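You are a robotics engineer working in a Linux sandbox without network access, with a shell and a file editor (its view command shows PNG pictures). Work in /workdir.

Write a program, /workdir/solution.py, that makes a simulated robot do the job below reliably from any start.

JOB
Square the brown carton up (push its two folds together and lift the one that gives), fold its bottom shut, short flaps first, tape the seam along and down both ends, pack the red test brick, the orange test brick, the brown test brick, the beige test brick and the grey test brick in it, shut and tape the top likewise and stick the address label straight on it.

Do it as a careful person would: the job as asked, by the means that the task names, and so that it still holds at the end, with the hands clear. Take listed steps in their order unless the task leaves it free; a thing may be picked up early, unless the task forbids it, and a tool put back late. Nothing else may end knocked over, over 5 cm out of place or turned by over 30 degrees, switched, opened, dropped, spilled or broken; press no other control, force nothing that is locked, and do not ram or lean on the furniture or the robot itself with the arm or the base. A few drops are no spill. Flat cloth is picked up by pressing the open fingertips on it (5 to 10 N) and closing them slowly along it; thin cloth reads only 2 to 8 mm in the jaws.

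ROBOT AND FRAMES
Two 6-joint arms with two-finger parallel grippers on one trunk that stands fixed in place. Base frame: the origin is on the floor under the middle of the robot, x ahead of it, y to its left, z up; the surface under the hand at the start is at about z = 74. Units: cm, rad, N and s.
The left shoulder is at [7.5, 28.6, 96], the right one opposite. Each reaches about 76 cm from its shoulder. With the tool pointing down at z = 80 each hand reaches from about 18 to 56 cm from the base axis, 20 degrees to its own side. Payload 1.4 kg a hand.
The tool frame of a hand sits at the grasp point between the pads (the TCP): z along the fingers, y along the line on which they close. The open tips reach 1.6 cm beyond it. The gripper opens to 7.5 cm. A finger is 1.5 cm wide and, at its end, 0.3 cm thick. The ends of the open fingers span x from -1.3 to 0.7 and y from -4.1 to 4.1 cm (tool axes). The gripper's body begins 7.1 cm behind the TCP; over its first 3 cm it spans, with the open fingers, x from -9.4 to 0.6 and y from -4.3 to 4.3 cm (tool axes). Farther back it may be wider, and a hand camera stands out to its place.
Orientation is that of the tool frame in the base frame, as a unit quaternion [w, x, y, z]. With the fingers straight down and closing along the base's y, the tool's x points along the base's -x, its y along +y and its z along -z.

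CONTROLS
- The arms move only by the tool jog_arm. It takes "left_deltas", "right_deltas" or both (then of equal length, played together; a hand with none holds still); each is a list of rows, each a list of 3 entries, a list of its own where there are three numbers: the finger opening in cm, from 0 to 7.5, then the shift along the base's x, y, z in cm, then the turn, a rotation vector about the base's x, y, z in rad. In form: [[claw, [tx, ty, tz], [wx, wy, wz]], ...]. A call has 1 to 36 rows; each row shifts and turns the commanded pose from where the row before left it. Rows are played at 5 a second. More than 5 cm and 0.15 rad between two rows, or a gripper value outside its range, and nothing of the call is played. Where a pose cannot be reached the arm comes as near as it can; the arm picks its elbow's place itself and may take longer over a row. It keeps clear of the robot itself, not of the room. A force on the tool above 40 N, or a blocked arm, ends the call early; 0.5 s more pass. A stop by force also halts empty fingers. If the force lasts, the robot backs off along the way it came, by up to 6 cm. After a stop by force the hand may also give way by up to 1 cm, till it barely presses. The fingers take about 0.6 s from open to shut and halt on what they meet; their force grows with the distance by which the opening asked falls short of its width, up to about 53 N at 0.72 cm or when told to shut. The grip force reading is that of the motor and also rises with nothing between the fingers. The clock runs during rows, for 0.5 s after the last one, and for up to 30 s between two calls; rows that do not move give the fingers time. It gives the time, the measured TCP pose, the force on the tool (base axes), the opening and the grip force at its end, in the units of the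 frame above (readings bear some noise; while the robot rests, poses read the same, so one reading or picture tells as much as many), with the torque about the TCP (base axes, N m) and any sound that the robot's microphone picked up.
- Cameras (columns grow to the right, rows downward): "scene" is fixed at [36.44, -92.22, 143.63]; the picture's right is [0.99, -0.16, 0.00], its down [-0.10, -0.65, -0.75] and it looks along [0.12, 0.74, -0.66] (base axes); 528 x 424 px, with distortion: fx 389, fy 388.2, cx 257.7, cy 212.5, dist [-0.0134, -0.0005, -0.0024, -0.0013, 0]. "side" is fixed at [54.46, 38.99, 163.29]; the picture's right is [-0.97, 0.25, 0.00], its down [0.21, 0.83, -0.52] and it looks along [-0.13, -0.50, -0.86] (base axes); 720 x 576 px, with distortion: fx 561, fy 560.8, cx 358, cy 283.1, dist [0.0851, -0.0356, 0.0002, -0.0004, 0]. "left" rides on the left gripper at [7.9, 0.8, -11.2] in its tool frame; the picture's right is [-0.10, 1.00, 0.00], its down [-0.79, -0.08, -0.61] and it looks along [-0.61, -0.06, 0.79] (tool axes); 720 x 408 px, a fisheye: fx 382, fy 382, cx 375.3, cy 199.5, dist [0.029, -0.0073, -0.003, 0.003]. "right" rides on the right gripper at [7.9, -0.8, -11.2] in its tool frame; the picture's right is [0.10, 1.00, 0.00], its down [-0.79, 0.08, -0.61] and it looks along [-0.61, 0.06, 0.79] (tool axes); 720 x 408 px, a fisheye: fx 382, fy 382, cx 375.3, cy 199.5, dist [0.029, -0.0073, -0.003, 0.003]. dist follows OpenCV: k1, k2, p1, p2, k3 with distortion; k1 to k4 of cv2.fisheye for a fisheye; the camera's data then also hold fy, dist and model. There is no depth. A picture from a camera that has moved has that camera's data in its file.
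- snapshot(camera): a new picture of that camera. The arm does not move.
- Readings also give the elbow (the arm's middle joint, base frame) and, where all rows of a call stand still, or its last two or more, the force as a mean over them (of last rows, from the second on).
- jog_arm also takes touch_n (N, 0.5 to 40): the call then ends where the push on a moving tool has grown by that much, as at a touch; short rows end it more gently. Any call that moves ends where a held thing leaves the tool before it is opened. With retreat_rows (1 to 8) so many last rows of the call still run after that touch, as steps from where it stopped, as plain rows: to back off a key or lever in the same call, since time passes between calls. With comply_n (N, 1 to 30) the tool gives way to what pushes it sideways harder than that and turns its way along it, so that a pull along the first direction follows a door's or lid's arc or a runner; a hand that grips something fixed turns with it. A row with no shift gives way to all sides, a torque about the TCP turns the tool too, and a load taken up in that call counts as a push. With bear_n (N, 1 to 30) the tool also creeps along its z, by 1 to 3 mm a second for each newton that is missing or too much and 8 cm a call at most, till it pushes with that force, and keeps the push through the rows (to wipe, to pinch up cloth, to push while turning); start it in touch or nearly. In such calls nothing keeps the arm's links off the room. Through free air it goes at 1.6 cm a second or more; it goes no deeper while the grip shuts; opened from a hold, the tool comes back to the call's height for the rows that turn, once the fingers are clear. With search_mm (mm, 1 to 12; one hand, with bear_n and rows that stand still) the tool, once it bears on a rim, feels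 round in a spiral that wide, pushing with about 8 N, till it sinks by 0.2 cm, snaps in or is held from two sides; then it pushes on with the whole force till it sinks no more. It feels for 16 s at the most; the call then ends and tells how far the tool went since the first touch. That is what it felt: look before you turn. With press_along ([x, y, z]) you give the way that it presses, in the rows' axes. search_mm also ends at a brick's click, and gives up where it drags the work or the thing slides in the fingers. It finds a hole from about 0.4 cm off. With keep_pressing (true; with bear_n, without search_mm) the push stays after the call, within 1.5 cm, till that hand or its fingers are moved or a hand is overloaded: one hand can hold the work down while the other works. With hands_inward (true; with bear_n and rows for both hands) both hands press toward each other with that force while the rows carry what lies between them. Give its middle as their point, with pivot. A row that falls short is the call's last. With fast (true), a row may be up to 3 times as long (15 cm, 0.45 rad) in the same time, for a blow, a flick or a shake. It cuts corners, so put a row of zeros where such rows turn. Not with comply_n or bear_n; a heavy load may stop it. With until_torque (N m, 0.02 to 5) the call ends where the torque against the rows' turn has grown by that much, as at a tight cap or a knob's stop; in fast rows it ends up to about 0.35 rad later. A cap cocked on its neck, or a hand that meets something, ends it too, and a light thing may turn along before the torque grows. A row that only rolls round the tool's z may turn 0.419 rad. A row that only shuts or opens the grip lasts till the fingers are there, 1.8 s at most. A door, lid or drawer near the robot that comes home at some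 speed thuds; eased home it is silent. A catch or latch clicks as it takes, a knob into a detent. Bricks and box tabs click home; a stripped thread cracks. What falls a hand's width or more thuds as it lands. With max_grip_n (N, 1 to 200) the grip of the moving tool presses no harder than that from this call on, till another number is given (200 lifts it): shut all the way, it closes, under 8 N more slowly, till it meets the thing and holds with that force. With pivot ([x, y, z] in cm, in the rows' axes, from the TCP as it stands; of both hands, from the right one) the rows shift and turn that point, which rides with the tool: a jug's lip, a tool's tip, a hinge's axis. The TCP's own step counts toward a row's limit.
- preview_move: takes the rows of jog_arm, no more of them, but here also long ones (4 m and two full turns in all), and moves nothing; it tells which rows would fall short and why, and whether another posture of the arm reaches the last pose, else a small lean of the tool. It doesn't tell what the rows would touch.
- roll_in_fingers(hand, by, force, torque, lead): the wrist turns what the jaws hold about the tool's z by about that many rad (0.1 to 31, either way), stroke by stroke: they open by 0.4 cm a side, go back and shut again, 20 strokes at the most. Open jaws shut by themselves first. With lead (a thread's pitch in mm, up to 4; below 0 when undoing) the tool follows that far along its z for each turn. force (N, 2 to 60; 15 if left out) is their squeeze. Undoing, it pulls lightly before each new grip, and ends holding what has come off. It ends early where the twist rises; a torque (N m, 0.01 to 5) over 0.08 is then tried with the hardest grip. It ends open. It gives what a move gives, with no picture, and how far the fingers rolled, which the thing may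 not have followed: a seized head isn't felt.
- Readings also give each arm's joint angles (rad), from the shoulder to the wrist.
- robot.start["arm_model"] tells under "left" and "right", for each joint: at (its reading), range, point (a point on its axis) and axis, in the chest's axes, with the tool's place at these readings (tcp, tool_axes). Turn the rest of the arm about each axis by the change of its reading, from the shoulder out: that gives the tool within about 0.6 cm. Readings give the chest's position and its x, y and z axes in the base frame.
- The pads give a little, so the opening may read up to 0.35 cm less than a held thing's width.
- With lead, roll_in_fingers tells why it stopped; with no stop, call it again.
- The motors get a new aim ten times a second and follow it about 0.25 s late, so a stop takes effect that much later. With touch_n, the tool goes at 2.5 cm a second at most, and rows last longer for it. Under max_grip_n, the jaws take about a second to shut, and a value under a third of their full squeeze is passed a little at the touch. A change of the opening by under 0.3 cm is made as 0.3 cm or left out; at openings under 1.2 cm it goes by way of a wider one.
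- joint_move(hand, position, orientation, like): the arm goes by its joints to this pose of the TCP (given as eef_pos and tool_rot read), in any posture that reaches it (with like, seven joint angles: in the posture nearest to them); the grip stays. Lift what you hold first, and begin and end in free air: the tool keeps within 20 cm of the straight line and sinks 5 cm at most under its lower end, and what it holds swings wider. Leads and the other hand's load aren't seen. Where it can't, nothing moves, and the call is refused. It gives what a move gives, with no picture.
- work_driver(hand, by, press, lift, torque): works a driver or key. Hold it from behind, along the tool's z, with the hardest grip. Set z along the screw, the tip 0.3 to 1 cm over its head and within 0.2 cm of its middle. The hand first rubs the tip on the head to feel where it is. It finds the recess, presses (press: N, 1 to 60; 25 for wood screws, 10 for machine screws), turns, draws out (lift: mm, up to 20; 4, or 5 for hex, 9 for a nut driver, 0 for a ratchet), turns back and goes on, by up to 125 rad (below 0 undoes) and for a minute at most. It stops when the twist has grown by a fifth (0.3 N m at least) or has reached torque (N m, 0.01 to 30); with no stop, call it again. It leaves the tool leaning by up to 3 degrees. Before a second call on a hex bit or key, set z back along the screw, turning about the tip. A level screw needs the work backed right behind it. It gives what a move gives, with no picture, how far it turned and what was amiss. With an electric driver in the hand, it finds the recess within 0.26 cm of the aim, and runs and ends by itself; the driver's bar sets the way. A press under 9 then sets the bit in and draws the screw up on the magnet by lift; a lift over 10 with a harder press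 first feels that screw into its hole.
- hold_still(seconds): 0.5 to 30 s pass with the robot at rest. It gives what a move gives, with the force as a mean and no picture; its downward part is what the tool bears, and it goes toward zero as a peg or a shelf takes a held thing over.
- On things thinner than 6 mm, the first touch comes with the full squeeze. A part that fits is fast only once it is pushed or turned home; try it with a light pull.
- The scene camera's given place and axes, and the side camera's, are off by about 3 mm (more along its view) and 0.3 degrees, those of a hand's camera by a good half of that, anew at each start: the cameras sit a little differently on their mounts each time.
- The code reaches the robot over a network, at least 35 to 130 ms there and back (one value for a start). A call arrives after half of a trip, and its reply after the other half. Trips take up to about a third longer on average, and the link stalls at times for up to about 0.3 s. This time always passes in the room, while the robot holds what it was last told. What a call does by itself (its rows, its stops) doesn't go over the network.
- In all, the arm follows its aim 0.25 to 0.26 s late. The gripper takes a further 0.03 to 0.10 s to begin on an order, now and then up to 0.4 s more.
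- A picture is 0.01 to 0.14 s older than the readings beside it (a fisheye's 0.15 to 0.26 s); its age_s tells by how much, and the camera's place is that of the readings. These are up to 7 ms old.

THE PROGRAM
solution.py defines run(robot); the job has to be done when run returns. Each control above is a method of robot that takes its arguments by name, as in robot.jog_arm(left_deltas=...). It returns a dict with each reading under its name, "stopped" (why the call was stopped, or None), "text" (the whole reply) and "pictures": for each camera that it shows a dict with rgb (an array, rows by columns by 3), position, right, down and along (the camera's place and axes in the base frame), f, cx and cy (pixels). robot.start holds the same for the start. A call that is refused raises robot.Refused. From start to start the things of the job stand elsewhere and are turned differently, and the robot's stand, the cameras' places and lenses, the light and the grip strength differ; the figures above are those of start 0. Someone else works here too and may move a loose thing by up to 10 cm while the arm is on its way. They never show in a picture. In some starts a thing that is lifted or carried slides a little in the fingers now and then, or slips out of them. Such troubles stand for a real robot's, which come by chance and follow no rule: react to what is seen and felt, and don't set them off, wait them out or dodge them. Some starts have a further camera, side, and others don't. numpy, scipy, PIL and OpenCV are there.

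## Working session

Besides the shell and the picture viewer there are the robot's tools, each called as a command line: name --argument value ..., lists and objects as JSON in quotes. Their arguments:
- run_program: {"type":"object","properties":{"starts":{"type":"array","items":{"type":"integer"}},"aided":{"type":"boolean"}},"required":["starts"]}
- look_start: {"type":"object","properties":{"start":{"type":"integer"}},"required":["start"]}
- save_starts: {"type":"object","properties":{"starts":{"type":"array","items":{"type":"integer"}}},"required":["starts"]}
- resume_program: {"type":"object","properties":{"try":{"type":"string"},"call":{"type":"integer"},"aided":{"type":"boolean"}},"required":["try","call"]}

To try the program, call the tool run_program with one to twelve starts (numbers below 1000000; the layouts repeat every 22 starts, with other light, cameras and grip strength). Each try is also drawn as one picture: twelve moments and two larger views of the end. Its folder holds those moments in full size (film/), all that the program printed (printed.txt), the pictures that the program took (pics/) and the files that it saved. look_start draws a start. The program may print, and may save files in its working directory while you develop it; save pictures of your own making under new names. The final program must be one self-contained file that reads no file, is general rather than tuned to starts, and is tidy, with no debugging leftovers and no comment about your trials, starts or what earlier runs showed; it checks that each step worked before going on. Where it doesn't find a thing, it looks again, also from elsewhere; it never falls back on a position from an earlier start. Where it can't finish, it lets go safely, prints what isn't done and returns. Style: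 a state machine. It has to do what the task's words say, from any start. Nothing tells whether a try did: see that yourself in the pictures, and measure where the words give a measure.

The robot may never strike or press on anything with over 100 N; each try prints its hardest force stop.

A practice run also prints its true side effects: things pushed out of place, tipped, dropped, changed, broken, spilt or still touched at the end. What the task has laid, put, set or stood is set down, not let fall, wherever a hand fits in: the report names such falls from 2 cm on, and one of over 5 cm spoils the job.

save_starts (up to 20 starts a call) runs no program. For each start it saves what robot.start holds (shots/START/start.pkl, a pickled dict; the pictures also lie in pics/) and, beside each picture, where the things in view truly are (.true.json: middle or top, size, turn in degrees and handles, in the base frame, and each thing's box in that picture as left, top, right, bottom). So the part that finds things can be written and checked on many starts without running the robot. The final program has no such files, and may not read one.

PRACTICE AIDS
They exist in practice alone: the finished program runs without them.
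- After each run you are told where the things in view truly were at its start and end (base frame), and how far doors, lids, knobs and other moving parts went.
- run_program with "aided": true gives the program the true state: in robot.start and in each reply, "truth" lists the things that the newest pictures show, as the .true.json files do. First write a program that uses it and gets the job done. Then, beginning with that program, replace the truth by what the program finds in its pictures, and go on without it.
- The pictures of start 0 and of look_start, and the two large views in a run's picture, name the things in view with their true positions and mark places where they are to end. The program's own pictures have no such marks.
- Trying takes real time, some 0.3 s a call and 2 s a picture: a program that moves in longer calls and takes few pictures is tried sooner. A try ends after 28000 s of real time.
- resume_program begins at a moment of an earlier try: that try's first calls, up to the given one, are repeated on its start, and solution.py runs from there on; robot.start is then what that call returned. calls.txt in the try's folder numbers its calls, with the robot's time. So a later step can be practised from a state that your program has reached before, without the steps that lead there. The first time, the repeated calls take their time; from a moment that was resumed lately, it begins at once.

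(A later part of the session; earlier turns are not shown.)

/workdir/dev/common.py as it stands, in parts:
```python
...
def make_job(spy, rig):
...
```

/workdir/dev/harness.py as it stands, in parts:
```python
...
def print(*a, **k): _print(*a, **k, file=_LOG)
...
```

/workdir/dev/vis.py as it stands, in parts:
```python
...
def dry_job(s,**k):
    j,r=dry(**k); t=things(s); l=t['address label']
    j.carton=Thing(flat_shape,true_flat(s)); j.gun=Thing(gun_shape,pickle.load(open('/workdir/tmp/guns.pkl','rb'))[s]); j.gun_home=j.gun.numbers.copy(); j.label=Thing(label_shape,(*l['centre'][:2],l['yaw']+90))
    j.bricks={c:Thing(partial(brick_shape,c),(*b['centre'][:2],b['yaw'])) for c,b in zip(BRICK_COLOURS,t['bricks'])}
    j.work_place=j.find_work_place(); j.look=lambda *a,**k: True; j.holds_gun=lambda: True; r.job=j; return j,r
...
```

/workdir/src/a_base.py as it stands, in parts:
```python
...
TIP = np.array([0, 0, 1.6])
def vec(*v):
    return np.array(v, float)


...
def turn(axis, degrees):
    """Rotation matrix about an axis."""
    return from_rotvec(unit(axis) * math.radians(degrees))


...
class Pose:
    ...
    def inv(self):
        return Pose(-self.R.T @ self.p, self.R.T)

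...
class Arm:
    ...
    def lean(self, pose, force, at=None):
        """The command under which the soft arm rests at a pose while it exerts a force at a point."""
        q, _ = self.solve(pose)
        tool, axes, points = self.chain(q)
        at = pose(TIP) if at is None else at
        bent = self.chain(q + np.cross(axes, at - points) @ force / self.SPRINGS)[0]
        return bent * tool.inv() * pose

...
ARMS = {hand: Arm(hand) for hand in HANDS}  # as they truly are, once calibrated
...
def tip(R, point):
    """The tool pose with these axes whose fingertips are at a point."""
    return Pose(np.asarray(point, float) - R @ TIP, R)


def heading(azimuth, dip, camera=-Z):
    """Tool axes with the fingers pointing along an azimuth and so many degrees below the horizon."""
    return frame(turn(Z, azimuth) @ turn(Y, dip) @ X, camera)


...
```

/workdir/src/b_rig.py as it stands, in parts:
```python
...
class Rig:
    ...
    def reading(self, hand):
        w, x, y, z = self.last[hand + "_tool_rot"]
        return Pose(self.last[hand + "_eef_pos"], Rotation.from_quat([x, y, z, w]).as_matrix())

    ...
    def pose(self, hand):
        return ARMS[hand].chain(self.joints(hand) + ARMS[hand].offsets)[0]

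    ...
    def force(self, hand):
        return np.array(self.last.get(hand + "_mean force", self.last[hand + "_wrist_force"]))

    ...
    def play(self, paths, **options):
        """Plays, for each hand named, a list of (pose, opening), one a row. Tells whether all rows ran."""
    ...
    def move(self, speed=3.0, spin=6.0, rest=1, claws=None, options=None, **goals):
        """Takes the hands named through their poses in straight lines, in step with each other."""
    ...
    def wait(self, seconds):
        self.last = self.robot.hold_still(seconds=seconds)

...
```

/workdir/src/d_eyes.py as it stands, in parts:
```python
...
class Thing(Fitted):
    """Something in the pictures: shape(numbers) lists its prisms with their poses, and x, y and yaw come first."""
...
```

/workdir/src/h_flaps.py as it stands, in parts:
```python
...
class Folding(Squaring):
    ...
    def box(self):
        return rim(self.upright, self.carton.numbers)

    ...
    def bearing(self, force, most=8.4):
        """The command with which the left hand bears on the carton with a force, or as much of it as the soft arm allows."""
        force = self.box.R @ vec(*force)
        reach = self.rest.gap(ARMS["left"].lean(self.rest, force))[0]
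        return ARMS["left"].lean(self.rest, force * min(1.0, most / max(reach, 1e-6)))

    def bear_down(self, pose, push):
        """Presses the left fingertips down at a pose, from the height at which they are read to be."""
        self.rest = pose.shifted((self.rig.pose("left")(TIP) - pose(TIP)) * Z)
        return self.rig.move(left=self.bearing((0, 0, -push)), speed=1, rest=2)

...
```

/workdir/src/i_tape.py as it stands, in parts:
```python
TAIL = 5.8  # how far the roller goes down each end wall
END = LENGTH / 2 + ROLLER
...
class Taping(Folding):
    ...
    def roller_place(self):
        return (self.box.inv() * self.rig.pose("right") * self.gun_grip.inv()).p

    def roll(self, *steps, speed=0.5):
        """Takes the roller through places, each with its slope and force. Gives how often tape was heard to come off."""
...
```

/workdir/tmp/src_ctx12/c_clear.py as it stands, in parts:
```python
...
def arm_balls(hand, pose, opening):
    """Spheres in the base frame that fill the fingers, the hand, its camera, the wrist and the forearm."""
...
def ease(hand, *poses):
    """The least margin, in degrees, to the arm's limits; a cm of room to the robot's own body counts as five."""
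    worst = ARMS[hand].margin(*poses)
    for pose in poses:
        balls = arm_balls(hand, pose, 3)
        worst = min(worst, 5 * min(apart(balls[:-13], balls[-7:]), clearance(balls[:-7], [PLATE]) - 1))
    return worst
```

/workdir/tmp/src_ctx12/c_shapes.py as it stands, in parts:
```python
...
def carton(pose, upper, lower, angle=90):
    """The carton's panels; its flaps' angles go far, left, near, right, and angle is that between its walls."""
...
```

```bash
cd /workdir && cat dev/harness.py dev/common.py
```

```text
# ---------------------------------------------------------------- dev harness
import pickle as _pk, os as _os, glob as _glob, time as _time, sys as _sys
np.set_printoptions(precision=2, suppress=True, linewidth=200)
_LOG = open('log.txt', 'w', buffering=1)
_print = print
def print(*a, **k): _print(*a, **k, file=_LOG)
_STD = ('time:', 'left_', 'right_', 'chest ', 'right joints', 'left joints', 'taken')


class Spy:
    def __init__(self, robot):
        self._r = robot; self.start = robot.start; self.Refused = robot.Refused; self.n = 0; self.truth = robot.start.get('truth'); self.verbose = True; self.hist = []; self.rig = None; self.extra = {}

    def __getattr__(self, name):
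        f = getattr(self._r, name)

        def call(**kw):
            self.flush()
            r = f(**kw)
            self.n += 1
            if r.get('truth') is not None: self.truth = r['truth']
            self.pending = self.n
            if name not in ('snapshot', 'preview_move'):
                notes = [l for l in r['text'].split('\n') if l.strip() and not l.startswith(_STD)]
                if self.verbose or notes or r['stopped']:
                    hs = [h for h in HANDS if h + '_deltas' in kw or kw.get('hand') == h] or HANDS
                    print('#%d t%.0f %s' % (self.n, r['time'], name[:3]), ' | '.join('%s p%s F%s w%.2f' % (h[0], np.round(r[h + '_eef_pos'], 1), np.round(r.get(h + '_mean force', r[h + '_wrist_force']), 0), r[h + '_grip_width']) for h in hs), ' // '.join(notes).replace('the force on the tool changed by as much as was asked','TOUCH').replace("; the commanded pose now lies on the row's line, as far along as the tool got",' (aim on line)')[:400])
            elif name == 'preview_move':
                print('#%d preview' % self.n, r['text'][:500])
            return r
        return call

    pending = None
    snap = staticmethod(lambda: None)

    def flush(self):
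        if self.pending and self.rig is not None:
            n = self.pending; self.pending = None; self.snap()
            self.saved[n] = _pk.dumps(dict(aim={h: (self.rig.aim[h].p, self.rig.aim[h].R) for h in HANDS}, sent={h: (self.rig.sent[h].p, self.rig.sent[h].R) for h in HANDS}, drag=self.rig.drag, claw=self.rig.claw, extra=self.extra, last={k: v for k, v in self.rig.last.items() if k not in ('pictures', 'truth', 'arm_model')}))

    def dump(self):
        self.flush()
        _pk.dump((self.model, self.saved), open('ckpt.pkl', 'wb'))


def boot(robot):
    spy = Spy(robot); spy.saved = {}
    global RESUME
    if isinstance(RESUME, list):
        def miss(r):
            last = _pk.loads(_pk.load(open('/workdir/runs/%s/ckpt.pkl' % r[0], 'rb'))[1][r[1]])['last']
            return sum(np.abs(np.array(last[k]) - robot.start[k]).sum() for k in ('left_eef_pos', 'right_eef_pos', 'time'))
        RESUME = min(RESUME, key=miss) if robot.start['time'] > 0 else None
    spy.which = RESUME
    if RESUME:
        spy.model, saved = _pk.load(open('/workdir/runs/%s/ckpt.pkl' % RESUME[0], 'rb'))
        spy.n = RESUME[1]; spy.saved = {k: v for k, v in saved.items() if k <= spy.n}
        st = _pk.loads(saved[spy.n]); spy.extra = st['extra']
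        rig = Rig(spy); rig.aim = {h: Pose(*st['aim'][h]) for h in HANDS}; rig.claw = st['claw']; rig.sent = {h: Pose(*st.get('sent', st['aim'])[h]) for h in HANDS}; rig.drag = st.get('drag', rig.drag)
        if 'left_eef_pos' not in rig.last: rig.last = st['last']
    else:
        spy.model = {k: robot.start[k] for k in ('arm_model', 'chest position')}
        rig = Rig(spy)
    spy.rig = rig
    return spy, rig


def T(spy, name):
    th = spy.truth['things'] if isinstance(spy.truth, dict) else spy.truth
    return [t for t in th if t['name'] == name]


def report(spy, tag='', cams=()):
    seen = {}
    for c in cams:
        spy.snapshot(camera=c)
        for t in (spy.truth['things'] if isinstance(spy.truth, dict) else spy.truth or []): seen[t['name']] = t
    if not cams:
        for t in (spy.truth['things'] if isinstance(spy.truth, dict) else spy.truth or []): seen[t['name']] = t
    out = []
    for n, t in sorted(seen.items()):
        if 'now' in t and abs(t['now']) > 2.5 and n.split()[2:] not in (['back', 'wall'], ['right', 'wall']): out.append('%s %.0f' % (''.join(w[0] if w != 'back' else 'k' for w in n.split()[2:]), t['now']))
    for n in ('brown carton', 'red tape gun'):
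        if n in seen: t = seen[n]; out.append('%s %s yaw %s tilt %s' % (n[-6:], t['centre'], t.get('yaw'), t.get('tilt')))
    print('   TRUE', tag, '; '.join(out))
    return seen


def run(robot):
    spy, rig = boot(robot)
    try:
        experiment(spy, rig)
    except Exception:
        import traceback; print('CRASH', '\n'.join(l[:200] for l in traceback.format_exc().split('\n') if not l.strip().startswith(('~', '^'))))
    finally:
        spy.dump()


_T0 = _time.time()


def go(spy, rig, state='survey', until=(), fails=4):
    job = make_job(spy, rig); spy.stop.update(states=until, fails=fails); print('== END', job.work(state), '#%d' % spy.n); return job


def freeze(o):
    if isinstance(o, Pose): return ('@pose', o.p.copy(), o.R.copy())
    if isinstance(o, Thing): return ('@thing', freeze({k: (v.copy() if isinstance(v, np.ndarray) else v) for k, v in o.__dict__.items()}))
    if isinstance(o, partial): return ('@partial', freeze(o.func), freeze(list(o.args)))
    if callable(o): return ('@f', o.__name__)
    if isinstance(o, Counter): return Counter(o)
    if isinstance(o, dict): return {k: freeze(v) for k, v in o.items()}
    if isinstance(o, list): return [freeze(v) for v in o]
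    if isinstance(o, tuple): return ('@tuple', [freeze(v) for v in o])
    if isinstance(o, Prism): return ('@prism', dict(o.__dict__))
    if isinstance(o, Block): return ('@block', freeze(o.pose), o.half * 2)
    return o


def thaw(o):
    if isinstance(o, tuple) and o and isinstance(o[0], str):
        if o[0] == '@pose': return Pose(o[1], o[2])
        if o[0] == '@thing': t = Thing.__new__(Thing); t.__dict__.update(thaw(o[1])); return t
        if o[0] == '@partial': return partial(thaw(o[1]), *thaw(o[2]))
        if o[0] == '@tuple': return tuple(thaw(v) for v in o[1])
        if o[0] == '@block': return Block(thaw(o[1]), o[2])
        if o[0] == '@prism': p = Prism.__new__(Prism); p.__dict__.update(o[1]); return p
        if o[0] == '@f': return globals()[o[1]]
    if isinstance(o, Counter): return o
    if isinstance(o, dict): return {k: thaw(v) for k, v in o.items()}
    if isinstance(o, list): return [thaw(v) for v in o]
    return o


def make_job(spy, rig):
    spy.verbose = False
    if not hasattr(rig, 'heard'): rig.heard = Counter()
    job = Job.__new__(Job); job.robot, job.rig = spy, rig; job.eyes = eyes = Eyes.__new__(Eyes); eyes.robot, eyes.rig = spy, rig
    if 'job' in spy.extra:
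        job.__dict__.update(packed={}, holding=False, seams=0); job.__dict__.update(thaw(spy.extra['job'])); job.__dict__.setdefault('work_place', job.label and job.find_work_place()); eyes.fixed, eyes.errors, eyes.tints = spy.extra['eyes']
        for h in HANDS: ARMS[h].calibrate(spy.extra['arms'][h])
    else:
        Job.__init__(job, spy); job.rig = job.eyes.rig = rig; eyes = job.eyes; eyes.fixed = ['scene']; eyes.errors.pop('side', None); spy.extra['arms'] = {h: np.zeros(9) for h in HANDS}
    cal = rig.calibrate
    def calibrate(h, e): spy.extra['arms'][h] = np.array(e); cal(h, e); print('   cal', h, np.round(e, 1))
    rig.calibrate = calibrate
    def snap(): spy.extra['job'] = freeze({k: v for k, v in job.__dict__.items() if k not in ('robot', 'rig', 'eyes', 'note', 'look')}); spy.extra['eyes'] = (eyes.fixed, eyes.errors, eyes.tints)
    spy.snap = snap
    job_stop = spy.stop = {'states': (), 'fails': 4}
    def note(tag, cams=(), quiet=False, plain=False, state=None, roller=False):
        if state: return state in spy.stop['states'] or sum(job.failures.values()) - spy.fails0 >= spy.stop['fails']
        if plain: return print(tag, 'from #%d' % spy.n, 'real %.0f' % (_time.time() - _T0))
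        if roller: return true_roller(spy, job, tag, cams)
        if not quiet: report(spy, '#%d %s' % (spy.n, tag), cams)
    job.note = note; spy.fails0 = sum(job.failures.values())
    develop = eyes.develop
    def dev(name, pic):
        shot = develop(name, pic); shot.n = spy.n; return shot
    eyes.develop = dev
    refind = eyes.refind
    def ref(thing, shots, *a, **k):
        b = thing.numbers.copy(); ok = refind(thing, shots, *a, **k)
        print('   look', [(s.n, s.name) for s in shots], getattr(thing.shape, 'args', None) or thing.shape.__name__, ok, '%d/%d' % (thing.matched, thing.seen), thing.numbers.round(1), 'moved', (thing.numbers - b).round(1)[:3]); return ok
    eyes.refind = ref
    return job


def steps(spy, job, *names):
    for n in names:
        for job.tries in range(3):
            print('== %s from #%d t%.0f' % (n, spy.n, job.rig.last['time']))
            try:
                getattr(job, n)(); break
            except Setback as e:
                print('   SETBACK', e, e.state)
                if e.state or job.tries == 2: return False
    print('== done #%d' % spy.n); return True


def show(spy, name):
    for t in T(spy, name): print('   ', {k: v for k, v in t.items() if k not in ('box',)})


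def true_box(spy, job):
    t = T(spy, 'brown carton')
    if not t: return job.box
    t = t[0]; out = unit(vec(*(job.box.p[:2] - t['centre'][:2]), 0)); yaw = t['yaw'] + 90
    if turn(Z, yaw)[:, 0] @ out < 0: yaw += 180
    own = yaw + wrap(yaw_of(job.box) - yaw + 90, 180) * 0 + (0 if abs(wrap(yaw - yaw_of(job.box))) < 90 else 180)
    return level(vec(*t['centre'][:2], job.box.p[2]) + 8.675 * turn(Z, yaw)[:, 0], own)


def true_roller(spy, job, tag, cams):
    F = job.box.R.T @ job.rig.force('right'); n = spy.n
    for c in cams: spy.snapshot(camera=c)
    G = job.rig.pose('right') * job.gun_grip.inv(); g = T(spy, 'red tape gun'); txt = ''
    box = true_box(spy, job); d = job.box.inv() * box
    if g and 'handles' in g[0]:
        c, h = vec(*g[0]['centre']), vec(*g[0]['handles'][0]); a, b = unit(G.R @ (vec(-13.97, 4.87, 0) - vec(-23.4, 3.3, 0))), unit(c - h)
        R = from_rotvec(np.cross(a, b)) @ G.R; t = box.inv() * Pose(c - R @ vec(-13.97, 4.87, 0), R)
        txt = 'true %s h %.0f axis %s' % (t.p.round(1), math.degrees(math.atan2(-t.R[2, 0], -t.R[1, 0])), t.R[1:, 2].round(2))
    print('   #%d' % n, tag, txt, 'F', F.round(), 'box', d.p[:2].round(1), '%.0f' % yaw_of(d), 'left', box.inv()(job.rig.pose('left')(TIP)).round(1))
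```

```bash
cd /workdir && dev/x 064_start154 197 <<'E'
def experiment(spy, rig):
    job = make_job(spy, rig); spy.verbose = True
    def gap(tag):
        d, a = rig.sent['left'].gap(rig.reading('left'))
        print('   >>', tag, 'gap %.1f %.0f' % (d, a), rig.force('left').round(), 'tip', job.box.inv()(rig.pose('left')(TIP)).round(1), rig.last['stopped'])
    def base():
        rig.move(left=job.bearing((0, 0, -9)), speed=1.5, rest=1); gap('base')
    even = rig.even
    gap('start')
    for most, fast in ((11, False), (12.5, True), (15, True), (18, True)):
        rig.move(left=job.bearing((0, 0, -12)), speed=1.5, rest=0); gap('8.4')
        rig.even = lambda p: p
        try: rig.play({'left': [(job.bearing((0, -4, -30), most), 4)]}, **({'fast': True} if fast else {}))
        except Setback as e: print(e)
        rig.even = even
        gap('one row to %s' % most)
        rig.wait(1.5); gap('waited')
        rig.even = lambda p: p
        try: rig.play({'left': [(job.bearing((0, 0, -9)), 4)]}, fast=True)
        except Setback as e: print(e)
        rig.even = even
        gap('back')
    base()
    r = spy.jog_arm(left_deltas=[[4, [0, 0, 0], [0, 0, 0]]] * 15, bear_n=22, press_along=[0, 0, -1], keep_pressing=True); rig.last = r
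    print(r['text']); gap('bear')
    rig.wait(2); gap('waited')
E
```

```text
built e66
```

resume_program --try "064_start154" --call 197 --aided true

```text
start 154: the program ran to its end; ended at 490 s after 19 calls; force stops 0; side effects: carton back bottom is still touched; carton front bottom is still touched; carton gun is still touched; picture: runs/068_start154/film.png
truly, at the start (base frame, cm): brown carton middle [46.6, -28.2, 74.2], turned -61.0 degrees; test brick middle [32.8, -7.7, 75.6], turned -122.0 degrees; brown carton inside top [42.7, -30.3, 82.8], turned -61.0 degrees; test brick middle [44.5, -3.2, 75.6], turned -171.0 degrees; test brick middle [46.0, 20.8, 75.6], turned 151.0 degrees; test brick middle [36.4, 11.6, 75.6], turned -100.0 degrees; test brick middle [45.9, 7.2, 75.6], turned -55.0 degrees; address label middle [58.7, -6.2, 81.5], turned -91.0 degrees; brown carton left bottom flap middle [37.0, -29.4, 74.9], turned to 0.0 degrees (shut 90.0, open 0.0); brown carton front bottom flap middle [38.3, -32.7, 74.2], turned to 0.0 degrees (shut 90.0, open 0.0); brown carton left wall middle [44.9, -25.1, 74.9], turned to 2.0 degrees (shut 90.0, open 0.0); brown carton left top flap middle [52.8, -20.8, 74.9], turned to 0.0 degrees (shut 90.0, open 0.0); brown carton front top flap middle [54.8, -23.7, 74.2], turned to 0.0 degrees (shut 90.0, open 0.0); brown carton back bottom flap middle [46.5, -47.6, 75.2], turned to 0.0 degrees (shut 90.0, open 0.0); brown carton back wall middle [54.7, -43.1, 75.2], turned to 178.0 degrees (shut 90.0, open 0.0); brown carton right bottom flap middle [48.5, -50.5, 74.5], turned to -0.0 degrees (shut 90.0, open 0.0)
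truly, at the end (base frame, cm): brown carton middle [36.5, -29.7, 87.6], turned -62.0 degrees; test brick middle [32.8, -7.7, 75.6], turned -122.0 degrees; brown carton inside top [44.1, -25.7, 92.1], turned -62.0 degrees; test brick middle [44.5, -3.2, 75.6], turned -171.0 degrees; test brick middle [46.0, 20.8, 75.6], turned 151.0 degrees; test brick middle [36.4, 11.6, 75.6], turned -100.0 degrees; test brick middle [45.9, 7.2, 75.6], turned -55.0 degrees; address label middle [58.7, -6.2, 81.5], turned -91.0 degrees; brown carton back bottom flap middle [48.3, -24.2, 93.0], turned to 85.9 degrees (shut 90.0, open 0.0); brown carton left bottom flap middle [40.5, -19.0, 92.0], turned to 93.8 degrees (shut 90.0, open 0.0); brown carton front bottom flap middle [40.3, -27.7, 92.7], turned to 90.3 degrees (shut 90.0, open 0.0); red tape gun middle [52.2, -48.6, 89.6], turned 143.0 degrees; brown carton back wall middle [52.1, -22.2, 87.6], turned to 92.3 degrees (shut 90.0, open 0.0); brown carton right bottom flap middle [48.1, -32.8, 92.3], turned to 90.3 degrees (shut 90.0, open 0.0); brown carton left wall middle [38.6, -15.2, 87.6], turned to 87.7 degrees (shut 90.0, open 0.0); brown carton right wall middle [50.0, -36.7, 87.6], turned to 87.7 degrees (shut 90.0, open 0.0)
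truly, parts that move: brown carton left bottom flap turns from 90 (shut) to 0 (open) degrees: 0 at the start, 0 to 94 on the way, 93.8 at the end; brown carton front bottom flap turns from 90 (shut) to 0 (open) degrees: 0 at the start, 0 to 90.4 on the way, 90.3 at the end; brown carton left wall turns from 90 (shut) to 0 (open) degrees: 2 at the start, 2 to 89.2 on the way, 87.7 at the end; brown carton left top flap turns from 90 (shut) to 0 (open) degrees: 0 at the start, 0 to 0 on the way, -0 at the end; brown carton front top flap turns from 90 (shut) to 0 (open) degrees: 0 at the start, 0 to 0 on the way, 0 at the end; brown carton back bottom flap turns from 90 (shut) to 0 (open) degrees: 0 at the start, 0 to 89.8 on the way, 85.9 at the end; brown carton back wall turns from 90 (shut) to 0 (open) degrees: 178 at the start, 90.8 to 178 on the way, 92.3 at the end; brown carton right bottom flap turns from 90 (shut) to 0 (open) degrees: -0 at the start, -0 to 91.7 on the way, 90.3 at the end
```

```bash
cd /workdir && cut -c1-260 runs/068*/log.txt
```

```text
   >> start gap 8.8 16 [-1.  1.  9.] tip [0.4 5.7 1.5] None
#198 t458 jog l p[ 41.9 -19.2  94.2] F[-2.  1.  9.] w4.03 
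   >> 8.4 gap 8.8 16 [-2.  1.  9.] tip [0.4 5.7 1.5] None
#199 t460 jog l p[ 42.9 -20.6  96.1] F[-1.  2.  0.] w4.03 stops so far: 1 // stopped in row 1 (left hand): the arm was blocked (hand on something outside); the commanded pose is now the measured one
   >> one row to 11 gap 0.0 0 [-1.  2.  0.] tip [0.5 4.  3.4] stopped in row 1 (left hand): the arm was blocked (hand on something outside); the commanded pose is now the measured one
#200 t462 hol l p[ 42.9 -20.6  96.1] F[-2.  2.  0.] w4.03 | r p[ 55.9 -46.4 103.3] F[-0.  0. -2.] w2.18 stops so far: 1
   >> waited gap 0.0 0 [-2.  2.  0.] tip [0.6 4.  3.5] None
#201 t463 jog l p[ 42.8 -20.6  96.1] F[-1.  2.  1.] w4.03 stops so far: 2 // stopped in row 1 (left hand): the arm was blocked (hand on something outside); the commanded pose is now the measured one
   >> back gap 0.0 0 [-1.  2.  1.] tip [0.4 4.  3.4] stopped in row 1 (left hand): the arm was blocked (hand on something outside); the commanded pose is now the measured one
#202 t466 jog l p[ 43.1 -20.6  96.1] F[-2.  2. -0.] w4.03 stops so far: 3 // stopped in row 8 (left hand): the arm was blocked (hand on something outside); the commanded pose is now the measured one
   >> 8.4 gap 0.0 0 [-2.  2. -0.] tip [0.7 3.9 3.4] stopped in row 8 (left hand): the arm was blocked (hand on something outside); the commanded pose is now the measured one
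a move was refused: row 1 steps farther than a row can; nothing moved
   >> one row to 12.5 gap 0.0 0 [-2.  2. -0.] tip [0.7 3.9 3.4] stopped in row 8 (left hand): the arm was blocked (hand on something outside); the commanded pose is now the measured one
#203 t468 hol l p[ 43.1 -20.6  96.1] F[-1.  2.  0.] w4.03 | r p[ 55.5 -46.8 100.7] F[ 0. -0. -2.] w2.18 stops so far: 3
   >> waited gap 0.0 0 [-1.  2.  0.] tip [0.7 3.9 3.4] None
#204 t469 jog l p[ 42.9 -20.1  96.2] F[-0. -0.  0.] w4.03 stops so far: 4 // stopped in row 1 (left hand): the arm was blocked (hand on something outside); the commanded pose is now the measured one
   >> back gap 0.0 0 [-0. -0.  0.] tip [0.8 4.4 3.5] stopped in row 1 (left hand): the arm was blocked (hand on something outside); the commanded pose is now the measured one
#205 t472 jog l p[ 42.1 -18.9  94.1] F[ 4. -6. 15.] w4.03 stops so far: 4
   >> 8.4 gap 9.2 15 [ 4. -6. 15.] tip [0.7 5.9 1.3] None
#206 t473 jog l p[ 43.2 -20.8  95.6] F[-3.  3. -0.] w4.03 stops so far: 5 // stopped in row 1 (left hand): the arm was blocked (hand on something outside); the commanded pose is now the measured one
   >> one row to 15 gap 0.0 0 [-3.  3. -0.] tip [0.7 3.6 3. ] stopped in row 1 (left hand): the arm was blocked (hand on something outside); the commanded pose is now the measured one
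#207 t475 hol l p[ 43.2 -20.8  95.6] F[-2.  3. -0.] w4.03 | r p[ 55.  -47.4  98.4] F[ 0. -0. -2.] w2.18 stops so far: 5
   >> waited gap 0.1 0 [-2.  3. -0.] tip [0.7 3.7 3. ] None
#208 t476 jog l p[ 42.2 -19.3  94.1] F[ 6. -8. 14.] w4.03 stops so far: 5
   >> back gap 9.3 15 [ 6. -8. 14.] tip [0.6 5.5 1.3] None
#209 t477 jog l p[ 43.3 -20.7  96.1] F[-1.  2.  0.] w4.03 stops so far: 6 // stopped in row 1 (left hand): the arm was blocked (hand on something outside); the commanded pose is now the measured one
   >> 8.4 gap 0.0 0 [-1.  2.  0.] tip [0.7 3.7 3.5] stopped in row 1 (left hand): the arm was blocked (hand on something outside); the commanded pose is now the measured one
a move was refused: row 1 steps farther than a row can; nothing moved
   >> one row to 18 gap 0.0 0 [-1.  2.  0.] tip [0.7 3.7 3.5] stopped in row 1 (left hand): the arm was blocked (hand on something outside); the commanded pose is now the measured one
#210 t479 hol l p[ 43.2 -20.6  96.1] F[-1.  2.  0.] w4.03 | r p[ 54.8 -47.7  97.3] F[ 0. -0. -2.] w2.18 stops so far: 6
   >> waited gap 0.1 0 [-1.  2.  0.] tip [0.7 3.8 3.4] None
#211 t481 jog l p[ 43.1 -20.5  96.2] F[-0.  2.  2.] w4.03 stops so far: 7 // stopped in row 1 (left hand): the arm was blocked (hand on something outside); the commanded pose is now the measured one
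   >> back gap 0.0 0 [-0.  2.  2.] tip [0.7 3.9 3.5] stopped in row 1 (left hand): the arm was blocked (hand on something outside); the commanded pose is now the measured one
#212 t484 jog l p[ 43.2 -20.3  96.2] F[-1.  2.  0.] w4.03 stops so far: 8 // stopped in row 9 (left hand): the arm was blocked (hand on something outside); the commanded pose is now the measured one
   >> base gap 0.0 0 [-1.  2.  0.] tip [0.9 4.1 3.5] stopped in row 9 (left hand): the arm was blocked (hand on something outside); the commanded pose is now the measured one
#213 t487 jog l p[ 44.4 -22.   94.3] F[ 3. -4.  8.] w4.03 stops so far: 8
time: 487.2
left_eef_pos: [44.43, -21.95, 94.34]
left_tool_rot: [0.433, 0.445, 0.745, -0.245]
left_wrist_force: [-0.7, 0.5, 7.7]
left_mean force: [3.42, -3.84, 8.3]
left_still pressing with: 22
left_moment: [0.01, 0.03, 0.05]
left_grip_width: 4.03
left_grip_force: 0.7
left_joint angles: [0.908, 0.819, 0.0, 1.138, 0.148, 1.447, -0.098]
left_elbow: [19.07, 13.2, 114.01]
right_eef_pos: [54.28, -48.36, 95.34]
right_tool_rot: [0.466, -0.039, 0.864, 0.188]
right_wrist_force: [-0.2, 0.2, -2.7]
right_mean force: [0.35, -0.31, -2.23]
right_moment: [0.01, -0.19, -0.01]
right_grip_width: 2.18
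right_grip_force: 53.0
right_joint angles: [-0.583, 0.539, 0.0, 1.515, 0.339, 0.744, -0.332]
right_elbow: [18.99, -38.6, 118.7]
left joints allow a turn about the tool's z of: [1.92, -2.094]
chest position: [0.01, -0.01, 96.01]
chest axes: [[1.0, 0.0, 0.0], [0.0, 1.0, 0.0], [0.0, 0.0, 1.0]]
stops so far: 8
   >> bear gap 2.8 8 [ 3. -4.  8.] tip [1.2 1.9 2. ] None
#214 t490 hol l p[ 44.8 -22.5  94.1] F[ 1. -0. 10.] w4.03 | r p[ 54.2 -48.4  95.3] F[ 0. -0. -2.] w2.18 stops so far: 8
   >> waited gap 3.5 10 [ 1. -0. 10.] tip [1.3 1.3 1.7] None
```

```bash
cd /workdir && cat dev/vis.py | head -70; cat src/c_clear.py; sed -n 1,80p src/e_job.py
```

```text
exec(open('/workdir/dev/layouts.py').read()); exec(open('/workdir/dev/dry.py').read().split('\n',1)[1])
import time
class FakeRig:
    def __init__(s,q,w): s.q,s.w=q,w
    def joints(s,h): return np.array(s.q[h],float)
    def width(s,h): return s.w[h]
    def pose(s,h): return ARMS[h].chain(s.joints(h)+ARMS[h].offsets)[0]
class FakeRobot:
    start={'pictures':{'scene':0,'side':0,'left':0,'right':0}}
def picture(path):
    d=json.load(open(path[:-4]+'.json')); d['rgb']=cv2.imread(path)[...,::-1].copy(); return d
def start_eyes(s):
    st=pickle.load(open(f'/workdir/shots/{s}/start.pkl','rb')); rig=FakeRig({h:np.degrees(np.delete(st[h+'_joint angles'],2)) for h in HANDS},{h:7.5 for h in HANDS})
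    for a in ARMS.values(): a.calibrate(np.zeros(9))
    e=Eyes(FakeRobot,rig); return e,{n:e.develop(n,st['pictures'][n]) for n in st['pictures']}
def overlay(shot,things,zoom=1,box=None,mask=True):
    im=shot.picture['rgb'][...,::-1].copy()
    if mask: im[shot.free<.5]=im[shot.free<.5]//2+np.uint8([60,0,60])
    x0,y0=0,0
    if box: x0,y0,x1,y1=box; im=im[y0:y1,x0:x1]
    im=cv2.resize(im,None,fx=zoom,fy=zoom,interpolation=cv2.INTER_CUBIC)
    allp=[t.parts() if hasattr(t,'parts') else t for t in things if t is not None]
    for i,parts in enumerate(allp):
        f=shot.edges(parts,[p for k,v in enumerate(allp) if k!=i for p in v],.3)
        if f is None: continue
        owner,local,n,off,w=f; P=np.array([parts[o][0](l) for o,l in zip(owner,local)]); u=shot.project(P)
        for a,o,ww,sc in zip(u,off,w,shot.scale(P)):
            good=ww>.3 and abs(o)<2.2*math.hypot(.6,.1*sc)
            cv2.circle(im,(int((a[0]-x0+.5)*zoom),int((a[1]-y0+.5)*zoom)),1,(0,255,0) if good else (0,0,255),-1)
    return im
def sheet(ims,cols,path='/workdir/tmp/s.png'):
    h=max(i.shape[0] for i in ims); w=max(i.shape[1] for i in ims); ims=[cv2.copyMakeBorder(i,0,h-i.shape[0],0,w-i.shape[1],0) for i in ims]
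    while len(ims)%cols: ims.append(np.zeros_like(ims[0]))
    cv2.imwrite(path,np.vstack([np.hstack(ims[i:i+cols]) for i in range(0,len(ims),cols)]))
def true_gun_numbers(t): return vec(*(vec(*t['handles'][0][:2])+turn(Z,t['yaw'])[:2,:2]@(12.95,2.6)),t['yaw'])
def true_flat(s):
    m,u=flat(s); c=m+8.5*u; return vec(c[0],c[1],math.degrees(math.atan2(u[1],u[0]))-90)
def true_things(s,e,shots):
    """Things at their true places; brick colours from the pictures."""
    tr=things(s); out=[Thing(flat_shape,true_flat(s))]
    for t in tr['bricks']:
        c=max(BRICK_COLOURS,key=lambda c:sum(sh.agreement(sh.probes(brick_shape(c,(*t['centre'][:2],t['yaw']))[:1],.8),np.zeros((1,3)))[0] for sh in shots))
        out.append(Thing(partial(brick_shape,c),(*t['centre'][:2],t['yaw'])))
    return out
def load_survey(s,run=52):
    data=pickle.load(open(glob.glob(f'/workdir/runs/{run:03d}_start{s}/survey.pkl')[0],'rb'))
    for a in ARMS.values(): a.calibrate(np.zeros(9))
    rig=FakeRig(None,None); rig.calibrate=lambda h,e: ARMS[h].calibrate(e)
    e=Eyes(FakeRobot,rig); shots=[]; truth={}
    for name,p,q,w,t in data:
        p['rgb']=cv2.imdecode(p['png'],1); rig.q,rig.w=q,w; shots.append(e.develop(name,p))
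        for x in (t['things'] if isinstance(t,dict) else t or []): truth[(x['name'],tuple(x.get('centre',())))]=x
    return e,shots,list(truth.values())
def true_survey(s):
    e,shots,tr=load_survey(s); e.errors,wb=pickle.load(open(f'/workdir/tmp/tcal{s}.pkl','rb'))
    for h in HANDS: ARMS[h].calibrate(e.errors[h][6:])
    for x,w in zip(shots,wb): x.wobble=w.copy(); x.pose=x.place(e.errors[x.name],x.wobble); x.mask_arms()
    return e,shots,tr
def layout(s):
    t=things(s); l=t['address label']; f=true_flat(s)
    bricks=[Block(level((*b['centre'],),b['yaw']),BRICK) for b in t['bricks']]
    feeder=Block(level((*l['centre'][:2],77.75),l['yaw']+90)*Pose((2.6,0,0)),(11.8,12,7.5))
    return level((*f[:2],TABLE),f[2]),bricks,feeder

def dry_job(s,**k):
    j,r=dry(**k); t=things(s); l=t['address label']
    j.carton=Thing(flat_shape,true_flat(s)); j.gun=Thing(gun_shape,pickle.load(open('/workdir/tmp/guns.pkl','rb'))[s]); j.gun_home=j.gun.numbers.copy(); j.label=Thing(label_shape,(*l['centre'][:2],l['yaw']+90))
    j.bricks={c:Thing(partial(brick_shape,c),(*b['centre'][:2],b['yaw'])) for c,b in zip(BRICK_COLOURS,t['bricks'])}
    j.work_place=j.find_work_place(); j.look=lambda *a,**k: True; j.holds_gun=lambda: True; r.job=j; return j,r
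_P=None


class Block:
    """An upright or tilted box that the hands keep clear of."""

    def __init__(self, pose, size):
        self.pose, self.half = pose, np.asarray(size, float) / 2

    def distance(self, points):
        q = np.abs(self.pose.inv()(points)) - self.half
        return np.linalg.norm(np.maximum(q, 0), axis=-1) + np.minimum(q.max(-1), 0)


def blocks_of(parts):
    """A block round each of a thing's parts."""
    return [Block(pose * Pose((prism.corners.min(0) + prism.corners.max(0)) / 2), np.ptp(prism.corners, axis=0)) for pose, prism in parts]


@lru_cache(maxsize=64)
def finger_balls(opening):
    """Spheres (x, y, z, radius) in the tool frame that fill the two wedge-shaped fingers."""
    balls = []
    for t in np.linspace(0, 1, 9):
        r = 0.15 + 1.2 * t
        for x in np.linspace(0.7 - r, -1.3 - 8.1 * t + r, 2 + int(4 * t)):
            balls += [(x, side * (opening / 2 + r), 1.45 - 8.4 * t, r) for side in (1, -1)]
    return np.array(balls)


def arm_balls(hand, pose, opening):
    """Spheres in the base frame that fill the fingers, the hand, its camera, the wrist and the forearm."""
    arm = ARMS[hand]
    own = [(x, y, -8.6, 1.6) for x in (-7.9, -5.6, -3.2, -0.9) for y in (-2.8, 0, 2.8)]
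    own += [(-4.4, 0, z, 3.1) for z in (-11.5, -14)]
    own += [(x, -0.1 * arm.sign * x, -11.8, 0.7) for x in np.linspace(0, 7, 6)] + [(8.6, -0.8 * arm.sign, -12.1, 2.0)]
    balls = np.vstack([finger_balls(opening), own])
    balls[:, :3] = pose(balls[:, :3])
    _, axes, at = arm.chain(arm.solve(pose)[0])
    up, fore = -arm.sign * axes[4], unit(turn(axes[2], arm.FORE_TILT) @ (at[3] - at[2]))
    rest = [(*at[4], 3.6), (*(at[4] + 4 * up), 3.4), (*(at[4] + 7.5 * up), 3.0), (*at[3], 4.0)]
    rest += [(*(at[3] - t * fore), 3.2) for t in np.linspace(4, 24, 6)]
    rest += [(*(at[1] + t * (at[2] - at[1])), 4.2) for t in np.linspace(0, 1, 7)]
    return np.vstack([balls, rest])


def clearance(balls, blocks):
    """The least gap between spheres and blocks."""
    return min(((block.distance(balls[:, :3]) - balls[:, 3]).min() for block in blocks), default=np.inf)


def apart(balls, others):
    """The least gap between two sets of spheres."""
    return (np.linalg.norm(balls[:, None, :3] - others[:, :3], axis=2) - balls[:, 3:] - others[:, 3]).min()


PLATE = Block(Pose((3.5, 0, 87)), (27, 88, 5))  # the arms' own mounting plate


def ease(hand, *poses):
    """The least margin, in degrees, to the arm's limits; a cm of room to the robot's own body counts as five."""
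    worst = ARMS[hand].margin(*poses)
    for pose in poses:
        balls = arm_balls(hand, pose, 3)
        worst = min(worst, 5 * min(apart(balls[:-13], balls[-7:]), clearance(balls[:-7], [PLATE]) - 1))
    return worst


def other(hand):
    return HANDS[hand == "left"]


def body_points(parts):
    """Spheres of no size along the edges of a thing's parts."""
    points = np.vstack([pose(prism.points[::2]) for pose, prism in parts])
    return np.c_[points, np.zeros(len(points))]


VIEWS = (  # poses of the left and the right hand from which their cameras cover the table
    (Pose((33, 24, 100), heading(-5, 72)), Pose((33, -52, 100), heading(-15, 75))),
    (Pose((42, 28, 98), frame((0.2, -0.2, -1), Y)), Pose((44, -28, 98), frame((0.25, 0, -1), Y))),
    (Pose((42, 6, 98), frame((0.3, 0, -1), (-0.5, -1, 0))), Pose((38, -44, 97), heading(55, 62))),
    (Pose((40, 10, 97), heading(-72, 52)), Pose((28, -36, 97), heading(10, 52))),
)


REST = {"left": Pose((34, 20, 108), heading(-40, 40)), "right": Pose((28, -52, 108), heading(10, 40))}
ROOM = [Block(Pose((55, -20, TABLE - 5)), (66, 200, 10)), Block(Pose((83, 0, 90)), (20, 80, 40))]  # the table, the instruction card


class Bench:
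    """What is known about the things on the table, and the ways of finding them."""

    def __init__(self, robot):
        self.robot, self.rig = robot, Rig(robot)
        self.eyes = Eyes(robot, self.rig)
        self.carton = self.gun = self.label = self.gun_grip = self.gun_home = self.work_place = None
        self.label_grip = self.label_along = self.brick_grip = self.errand = None
        self.bricks, self.packed = {}, {}  # the bricks on the table, and the rows of those in the carton
        self.upright = self.holding = False  # whether the carton's top is up, and whether the left hand holds its flaps shut
        self.seams = 0
        self.visits, self.failures, self.tries, self.broken_off = Counter(), Counter(), 0, None
        self.loads = {hand: [] for hand in HANDS}  # the parts of what each hand holds, in its own frame

    def find_bricks(self, shots):
        for colour in BRICK_COLOURS:
            if colour not in self.bricks and colour not in self.packed:
                spots = self.eyes.spots(colour, shots, (22, 78, -25, 52), TABLE + 2.5, 4, 3)
                guesses = [Thing(partial(brick_shape, colour), (*spot, 0)) for spot in spots]
                found = self.eyes.best(guesses, shots, 3, 90, 0.75, self.carton.parts())
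                if found and found.sure(20 * math.sqrt(len(shots))):
                    self.bricks[colour] = found

    def find_gun(self, shots, spin=60):
        spots = self.eyes.spots("plastic", shots, (28, 85, -92, -20), TABLE + 5.5, 5, 3)
        found = self.eyes.best([Thing(gun_shape, (*spot, 15)) for spot in spots], shots, 2.25, spin, 0.75, self.carton.parts())
        return found if found and found.sure(40) else None

    def find_label(self, shots):
        spots = self.eyes.spots("white", shots, (46, 76, -15, 35), TABLE + LABEL_HEIGHT, 6, 4)
        found = self.eyes.best([Thing(label_shape, (*spot, 0)) for spot in spots], shots, 3, 50, 0.75)
        return found if found and found.sure(60, 0.7) else None

    def survey(self):
        """Looks at the table from several sides, finds everything and calibrates the arms on it."""
        rig, eyes = self.rig, self.eyes
        shots = [eyes.develop(name, picture) for name, picture in rig.last.get("pictures", {}).items() if name in eyes.errors]
        self.bricks = {}
        for left, right in VIEWS:
            lower = -2.0 * self.tries * Z
            rig.glide(left=left.shifted(lower), right=right.shifted(lower))
            rig.wait(0.5)
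            shots += eyes.shoot("scene", *HANDS)
        fixed = [shot for shot in shots if shot.name not in HANDS]
        self.carton = eyes.best([Thing(flat_shape, (45, -17, 10))], fixed[-2:], 21, 32, 1.5)
        if not self.carton.sure(60):
            raise Setback("the carton was not found")
        self.find_bricks(fixed[:4])
        self.gun = self.find_gun(fixed[-2:])
        if not eyes.calibrate([t for t in (self.carton, self.gun, *self.bricks.values()) if t], shots):
            raise Setback("the hands' cameras could not be matched with the table")
        self.bricks = {colour: thing for colour, thing in self.bricks.items() if thing.sure(150, 0.65)}
        self.find_bricks(shots)
        self.gun = self.gun if self.gun and self.gun.sure(150) else self.find_gun(shots)
        self.label = self.find_label(shots)
        if not self.gun or not self.label or len(self.bricks) < len(BRICK_COLOURS):
```

```bash
cd /workdir && cat > tmp/t44.py <<'E'
exec(open('/workdir/dev/vis.py').read())
j,r=dry_job(0)
for up in (False,True):
  j.upright=up; j.carton=Thing(partial(open_shape,up) if 'open_shape' in globals() else j.carton.shape,(44.5,-26,28,90,90,90,90,90))
  A=ARMS['left']
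  def N(R,pt,ratio):
    pose=j.box*tip(R,pt); f=j.box.R@vec(0,ratio,-1)
    g=pose.gap(A.lean(pose,f*8))[0]
    return 8*8.6/g
  for name,R,pt in (('42',heading(-90,42),(0,6,0)),('42u9',heading(-90,42),(0,9.5,0)),('55',heading(-90,55),(0,10,0)),('60',heading(-90,60),(0,10.5,0)),('20',heading(-90,20),(0,9,0)),('0',heading(-90,0),(0,9,0)),('-15',heading(-90,-15),(0,9,0.8)),('-30',heading(-90,-30),(0,9.5,1.6)),('hold',heading(-130,10)@turn(Z,-40),(5.5,9,.4))):
    pose=j.box*tip(R,pt)
    print(up,name,'margin %.0f'%ease('left',pose),'N',[round(N(R,pt,q),1) for q in (0.3,0,-0.25,-0.5,-0.8)],'low %.1f'%(arm_balls('left',pose,4)[:,2]-arm_balls('left',pose,4)[:,3]).min())
E
python3 tmp/t44.py; grep -n "def \|^[A-Z_]* = " src/c_shapes.py
```

```text
False 42 margin 44 N [np.float64(7.7), np.float64(9.0), np.float64(10.5), np.float64(12.4), np.float64(15.8)] low 91.8
False 42u9 margin 63 N [np.float64(7.9), np.float64(9.4), np.float64(11.1), np.float64(13.5), np.float64(17.8)] low 91.8
False 55 margin 22 N [np.float64(9.7), np.float64(11.9), np.float64(14.4), np.float64(17.7), np.float64(21.7)] low 91.8
False 60 margin 4 N [np.float64(11.0), np.float64(13.5), np.float64(16.3), np.float64(19.4), np.float64(21.2)] low 91.8
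False 20 margin 63 N [np.float64(6.6), np.float64(7.4), np.float64(8.3), np.float64(9.3), np.float64(11.0)] low 87.3
False 0 margin 22 N [np.float64(6.6), np.float64(7.1), np.float64(7.5), np.float64(7.9), np.float64(8.5)] low 82.1
False -15 margin -4 N [np.float64(7.2), np.float64(7.3), np.float64(7.4), np.float64(7.4), np.float64(7.5)] low 79.6
False -30 margin -25 N [np.float64(8.2), np.float64(7.9), np.float64(7.6), np.float64(7.4), np.float64(7.1)] low 78.0
False hold margin 21 N [np.float64(11.9), np.float64(12.5), np.float64(12.9), np.float64(13.3), np.float64(13.6)] low 86.5
True 42 margin 59 N [np.float64(7.2), np.float64(8.7), np.float64(10.4), np.float64(13.0), np.float64(18.3)] low 84.0
True 42u9 margin 66 N [np.float64(7.5), np.float64(9.1), np.float64(11.1), np.float64(14.2), np.float64(21.0)] low 84.0
True 55 margin 50 N [np.float64(8.8), np.float64(11.2), np.float64(14.2), np.float64(19.0), np.float64(27.3)] low 84.1
True 60 margin 33 N [np.float64(9.7), np.float64(12.4), np.float64(15.9), np.float64(21.1), np.float64(26.8)] low 84.2
True 20 margin 45 N [np.float64(6.5), np.float64(7.5), np.float64(8.5), np.float64(9.9), np.float64(12.2)] low 79.1
True 0 margin 9 N [np.float64(6.7), np.float64(7.2), np.float64(7.7), np.float64(8.3), np.float64(9.2)] low 73.9
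True -15 margin -14 N [np.float64(7.2), np.float64(7.4), np.float64(7.6), np.float64(7.8), np.float64(8.0)] low 71.4
True -30 margin -31 N [np.float64(8.3), np.float64(8.0), np.float64(7.9), np.float64(7.7), np.float64(7.5)] low 69.8
True hold margin 21 N [np.float64(11.6), np.float64(12.5), np.float64(13.4), np.float64(14.3), np.float64(15.4)] low 78.2
5:COLOURS = {
19:def likeness(features, colour):
33:    def __init__(self, outline, low, high, colour, spacing=0.8):
52:    def contour(self, eye):
61:    def hit(self, eye, points):
69:def slab(xs, ys, zs, colour, spacing=0.8):
73:def disc(x, y, radius, zs, colour, sides=24):
81:SKIN = (-BOARD / 2, BOARD / 2)
82:WALLS = (slab(SKIN, (-12.2, 12.2), (-WALL, 0), "card", 1.0), slab(SKIN, (-8.7, 8.7), (0.3 - WALL, -0.3), "card", 1.0))
83:FLAPS = (slab(SKIN, (-11.9, 11.9), (0, FLAP), "card", 1.0), slab(SKIN, (-8.2, 8.2), (0, FLAP), "card", 1.0))
87:def carton(pose, upper, lower, angle=90):
103:LYING = Pose((-WALL / 2, 0, WIDTH / 2), turn(Y, -90))  # the carton's frame above the middle of the wall it lies on
105:BRICK = vec(9.0, 4.2, 3.2)
106:BRICK_COLOURS = ("red", "orange", "brown", "beige", "grey")
107:BRICK_BODIES = {c: slab(*np.outer(BRICK, (-0.5, 0.5)), c, 0.6) for c in BRICK_COLOURS}
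108:BRICK_HOLES = [disc(x, 0, 0.7, (1.58, 1.62), "hole", 10) for x in (-2.6, 0, 2.6)]
111:def brick(pose, colour):
117:HANDLE = [(a * x, a * y) for a in (1, -1) for x, y in ((1.05, -1.3), (1.05, 1.3), (0.75, 1.6), (-0.75, 1.6))]
118:GUN = [(Pose((0, 3.2, 0), frame(X, Y)), Prism(HANDLE, -29.2, -16.6, "plastic")),
122:LABEL = slab((-5.7, 5.7), (-3.8, 3.8), (-0.02, 0.02), "white")
126:def gun_lying(x, y, yaw):
131:def on_table(numbers, height=0.0):
135:def flat_shape(numbers):
139:def tube_shape(numbers):
144:def rim(taped, numbers):
149:def standing_shape(taped, numbers):
154:def brick_shape(colour, numbers):
158:def gun_shape(numbers):
162:def label_shape(numbers):
```

```bash
cd /workdir && dev/x 064_start154 197 <<'E'
def experiment(spy, rig):
    job = make_job(spy, rig); roll = job.roll
    def gap(tag):
        d, a = rig.sent['left'].gap(rig.reading('left'))
        print('   >>', tag, 'gap %.1f %.0f' % (d, a), (job.box.R.T @ rig.force('left')).round(), 'tip', job.box.inv()(rig.pose('left')(TIP)).round(1), rig.last['stopped'])
    gap('start')
    job.rest = job.box * tip(heading(-90, 55), (0, 9.5, 1.2))
    rig.move(left=job.bearing((0, 0, -9)), speed=1, spin=3, rest=2); gap('slid')
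    job.bear_down(job.box * tip(heading(-90, 55), (0, 9.5, 0)), 11); gap('borne')
    roll((-END - 2, -TAIL, 107), speed=1.5)
    roll((-END, -TAIL, 107), (-END, -TAIL, 107, (2.5, 0)))
    rig.move(left=job.bearing((0, -9, -20), 8.2), speed=1, rest=1); gap('braced')
    for f, z in ((4, -5.8), (5.5, -5.8), (6.5, -4.6), (7.5, -3), (7.5, -0.5)):
        roll((-END, z, 107, (f, 0.3))); gap(f)
        if job.roller_place()[1] > -END + 2.5: break
E
```

```text
built e67
```

resume_program --try "064_start154" --call 197 --aided true

```text
start 154: the program ran to its end; ended at 475 s after 10 calls; force stops 0; side effects: carton back bottom is still touched; carton front bottom is still touched; carton gun is still touched; picture: runs/069_start154/film.png
truly, at the start (base frame, cm): brown carton middle [46.6, -28.2, 74.2], turned -61.0 degrees; test brick middle [32.8, -7.7, 75.6], turned -122.0 degrees; brown carton inside top [42.7, -30.3, 82.8], turned -61.0 degrees; test brick middle [44.5, -3.2, 75.6], turned -171.0 degrees; test brick middle [46.0, 20.8, 75.6], turned 151.0 degrees; test brick middle [36.4, 11.6, 75.6], turned -100.0 degrees; test brick middle [45.9, 7.2, 75.6], turned -55.0 degrees; address label middle [58.7, -6.2, 81.5], turned -91.0 degrees; brown carton left bottom flap middle [37.0, -29.4, 74.9], turned to 0.0 degrees (shut 90.0, open 0.0); brown carton front bottom flap middle [38.3, -32.7, 74.2], turned to 0.0 degrees (shut 90.0, open 0.0); brown carton left wall middle [44.9, -25.1, 74.9], turned to 2.0 degrees (shut 90.0, open 0.0); brown carton left top flap middle [52.8, -20.8, 74.9], turned to 0.0 degrees (shut 90.0, open 0.0); brown carton front top flap middle [54.8, -23.7, 74.2], turned to 0.0 degrees (shut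 90.0, open 0.0); brown carton back bottom flap middle [46.5, -47.6, 75.2], turned to 0.0 degrees (shut 90.0, open 0.0); brown carton back wall middle [54.7, -43.1, 75.2], turned to 178.0 degrees (shut 90.0, open 0.0); brown carton right bottom flap middle [48.5, -50.5, 74.5], turned to -0.0 degrees (shut 90.0, open 0.0)
truly, at the end (base frame, cm): brown carton middle [35.6, -28.4, 87.6], turned -61.0 degrees; test brick middle [32.8, -7.7, 75.6], turned -122.0 degrees; brown carton inside top [43.3, -24.3, 92.1], turned -61.0 degrees; test brick middle [44.5, -3.2, 75.6], turned -171.0 degrees; test brick middle [46.0, 20.8, 75.6], turned 151.0 degrees; test brick middle [36.4, 11.6, 75.6], turned -100.0 degrees; test brick middle [45.9, 7.2, 75.6], turned -55.0 degrees; address label middle [58.7, -6.2, 81.5], turned -91.0 degrees; brown carton left bottom flap middle [39.5, -17.5, 92.0], turned to 93.9 degrees (shut 90.0, open 0.0); brown carton back bottom flap middle [47.3, -22.5, 92.7], turned to 89.5 degrees (shut 90.0, open 0.0); red tape gun middle [54.3, -44.6, 102.8], turned 120.0 degrees; brown carton front bottom flap middle [39.4, -26.3, 92.7], turned to 90.4 degrees (shut 90.0, open 0.0); brown carton left wall middle [37.6, -13.7, 87.6], turned to 88.7 degrees (shut 90.0, open 0.0); brown carton back wall middle [51.1, -20.4, 87.6], turned to 91.3 degrees (shut 90.0, open 0.0); brown carton right bottom flap middle [47.2, -31.3, 92.2], turned to 91.7 degrees (shut 90.0, open 0.0); brown carton left top flap middle [37.6, -13.7, 78.6], turned to -0.0 degrees (shut 90.0, open 0.0)
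truly, parts that move: brown carton left bottom flap turns from 90 (shut) to 0 (open) degrees: 0 at the start, 0 to 93.9 on the way, 93.9 at the end; brown carton front bottom flap turns from 90 (shut) to 0 (open) degrees: 0 at the start, 0 to 90.4 on the way, 90.4 at the end; brown carton left wall turns from 90 (shut) to 0 (open) degrees: 2 at the start, 2 to 88.7 on the way, 88.7 at the end; brown carton left top flap turns from 90 (shut) to 0 (open) degrees: 0 at the start, 0 to 0 on the way, -0 at the end; brown carton front top flap turns from 90 (shut) to 0 (open) degrees: 0 at the start, 0 to 0 on the way, 0 at the end; brown carton back bottom flap turns from 90 (shut) to 0 (open) degrees: 0 at the start, 0 to 89.5 on the way, 89.5 at the end; brown carton back wall turns from 90 (shut) to 0 (open) degrees: 178 at the start, 91.3 to 178 on the way, 91.3 at the end; brown carton right bottom flap turns from 90 (shut) to 0 (open) degrees: -0 at the start, -0 to 91.7 on the way, 91.7 at the end
```

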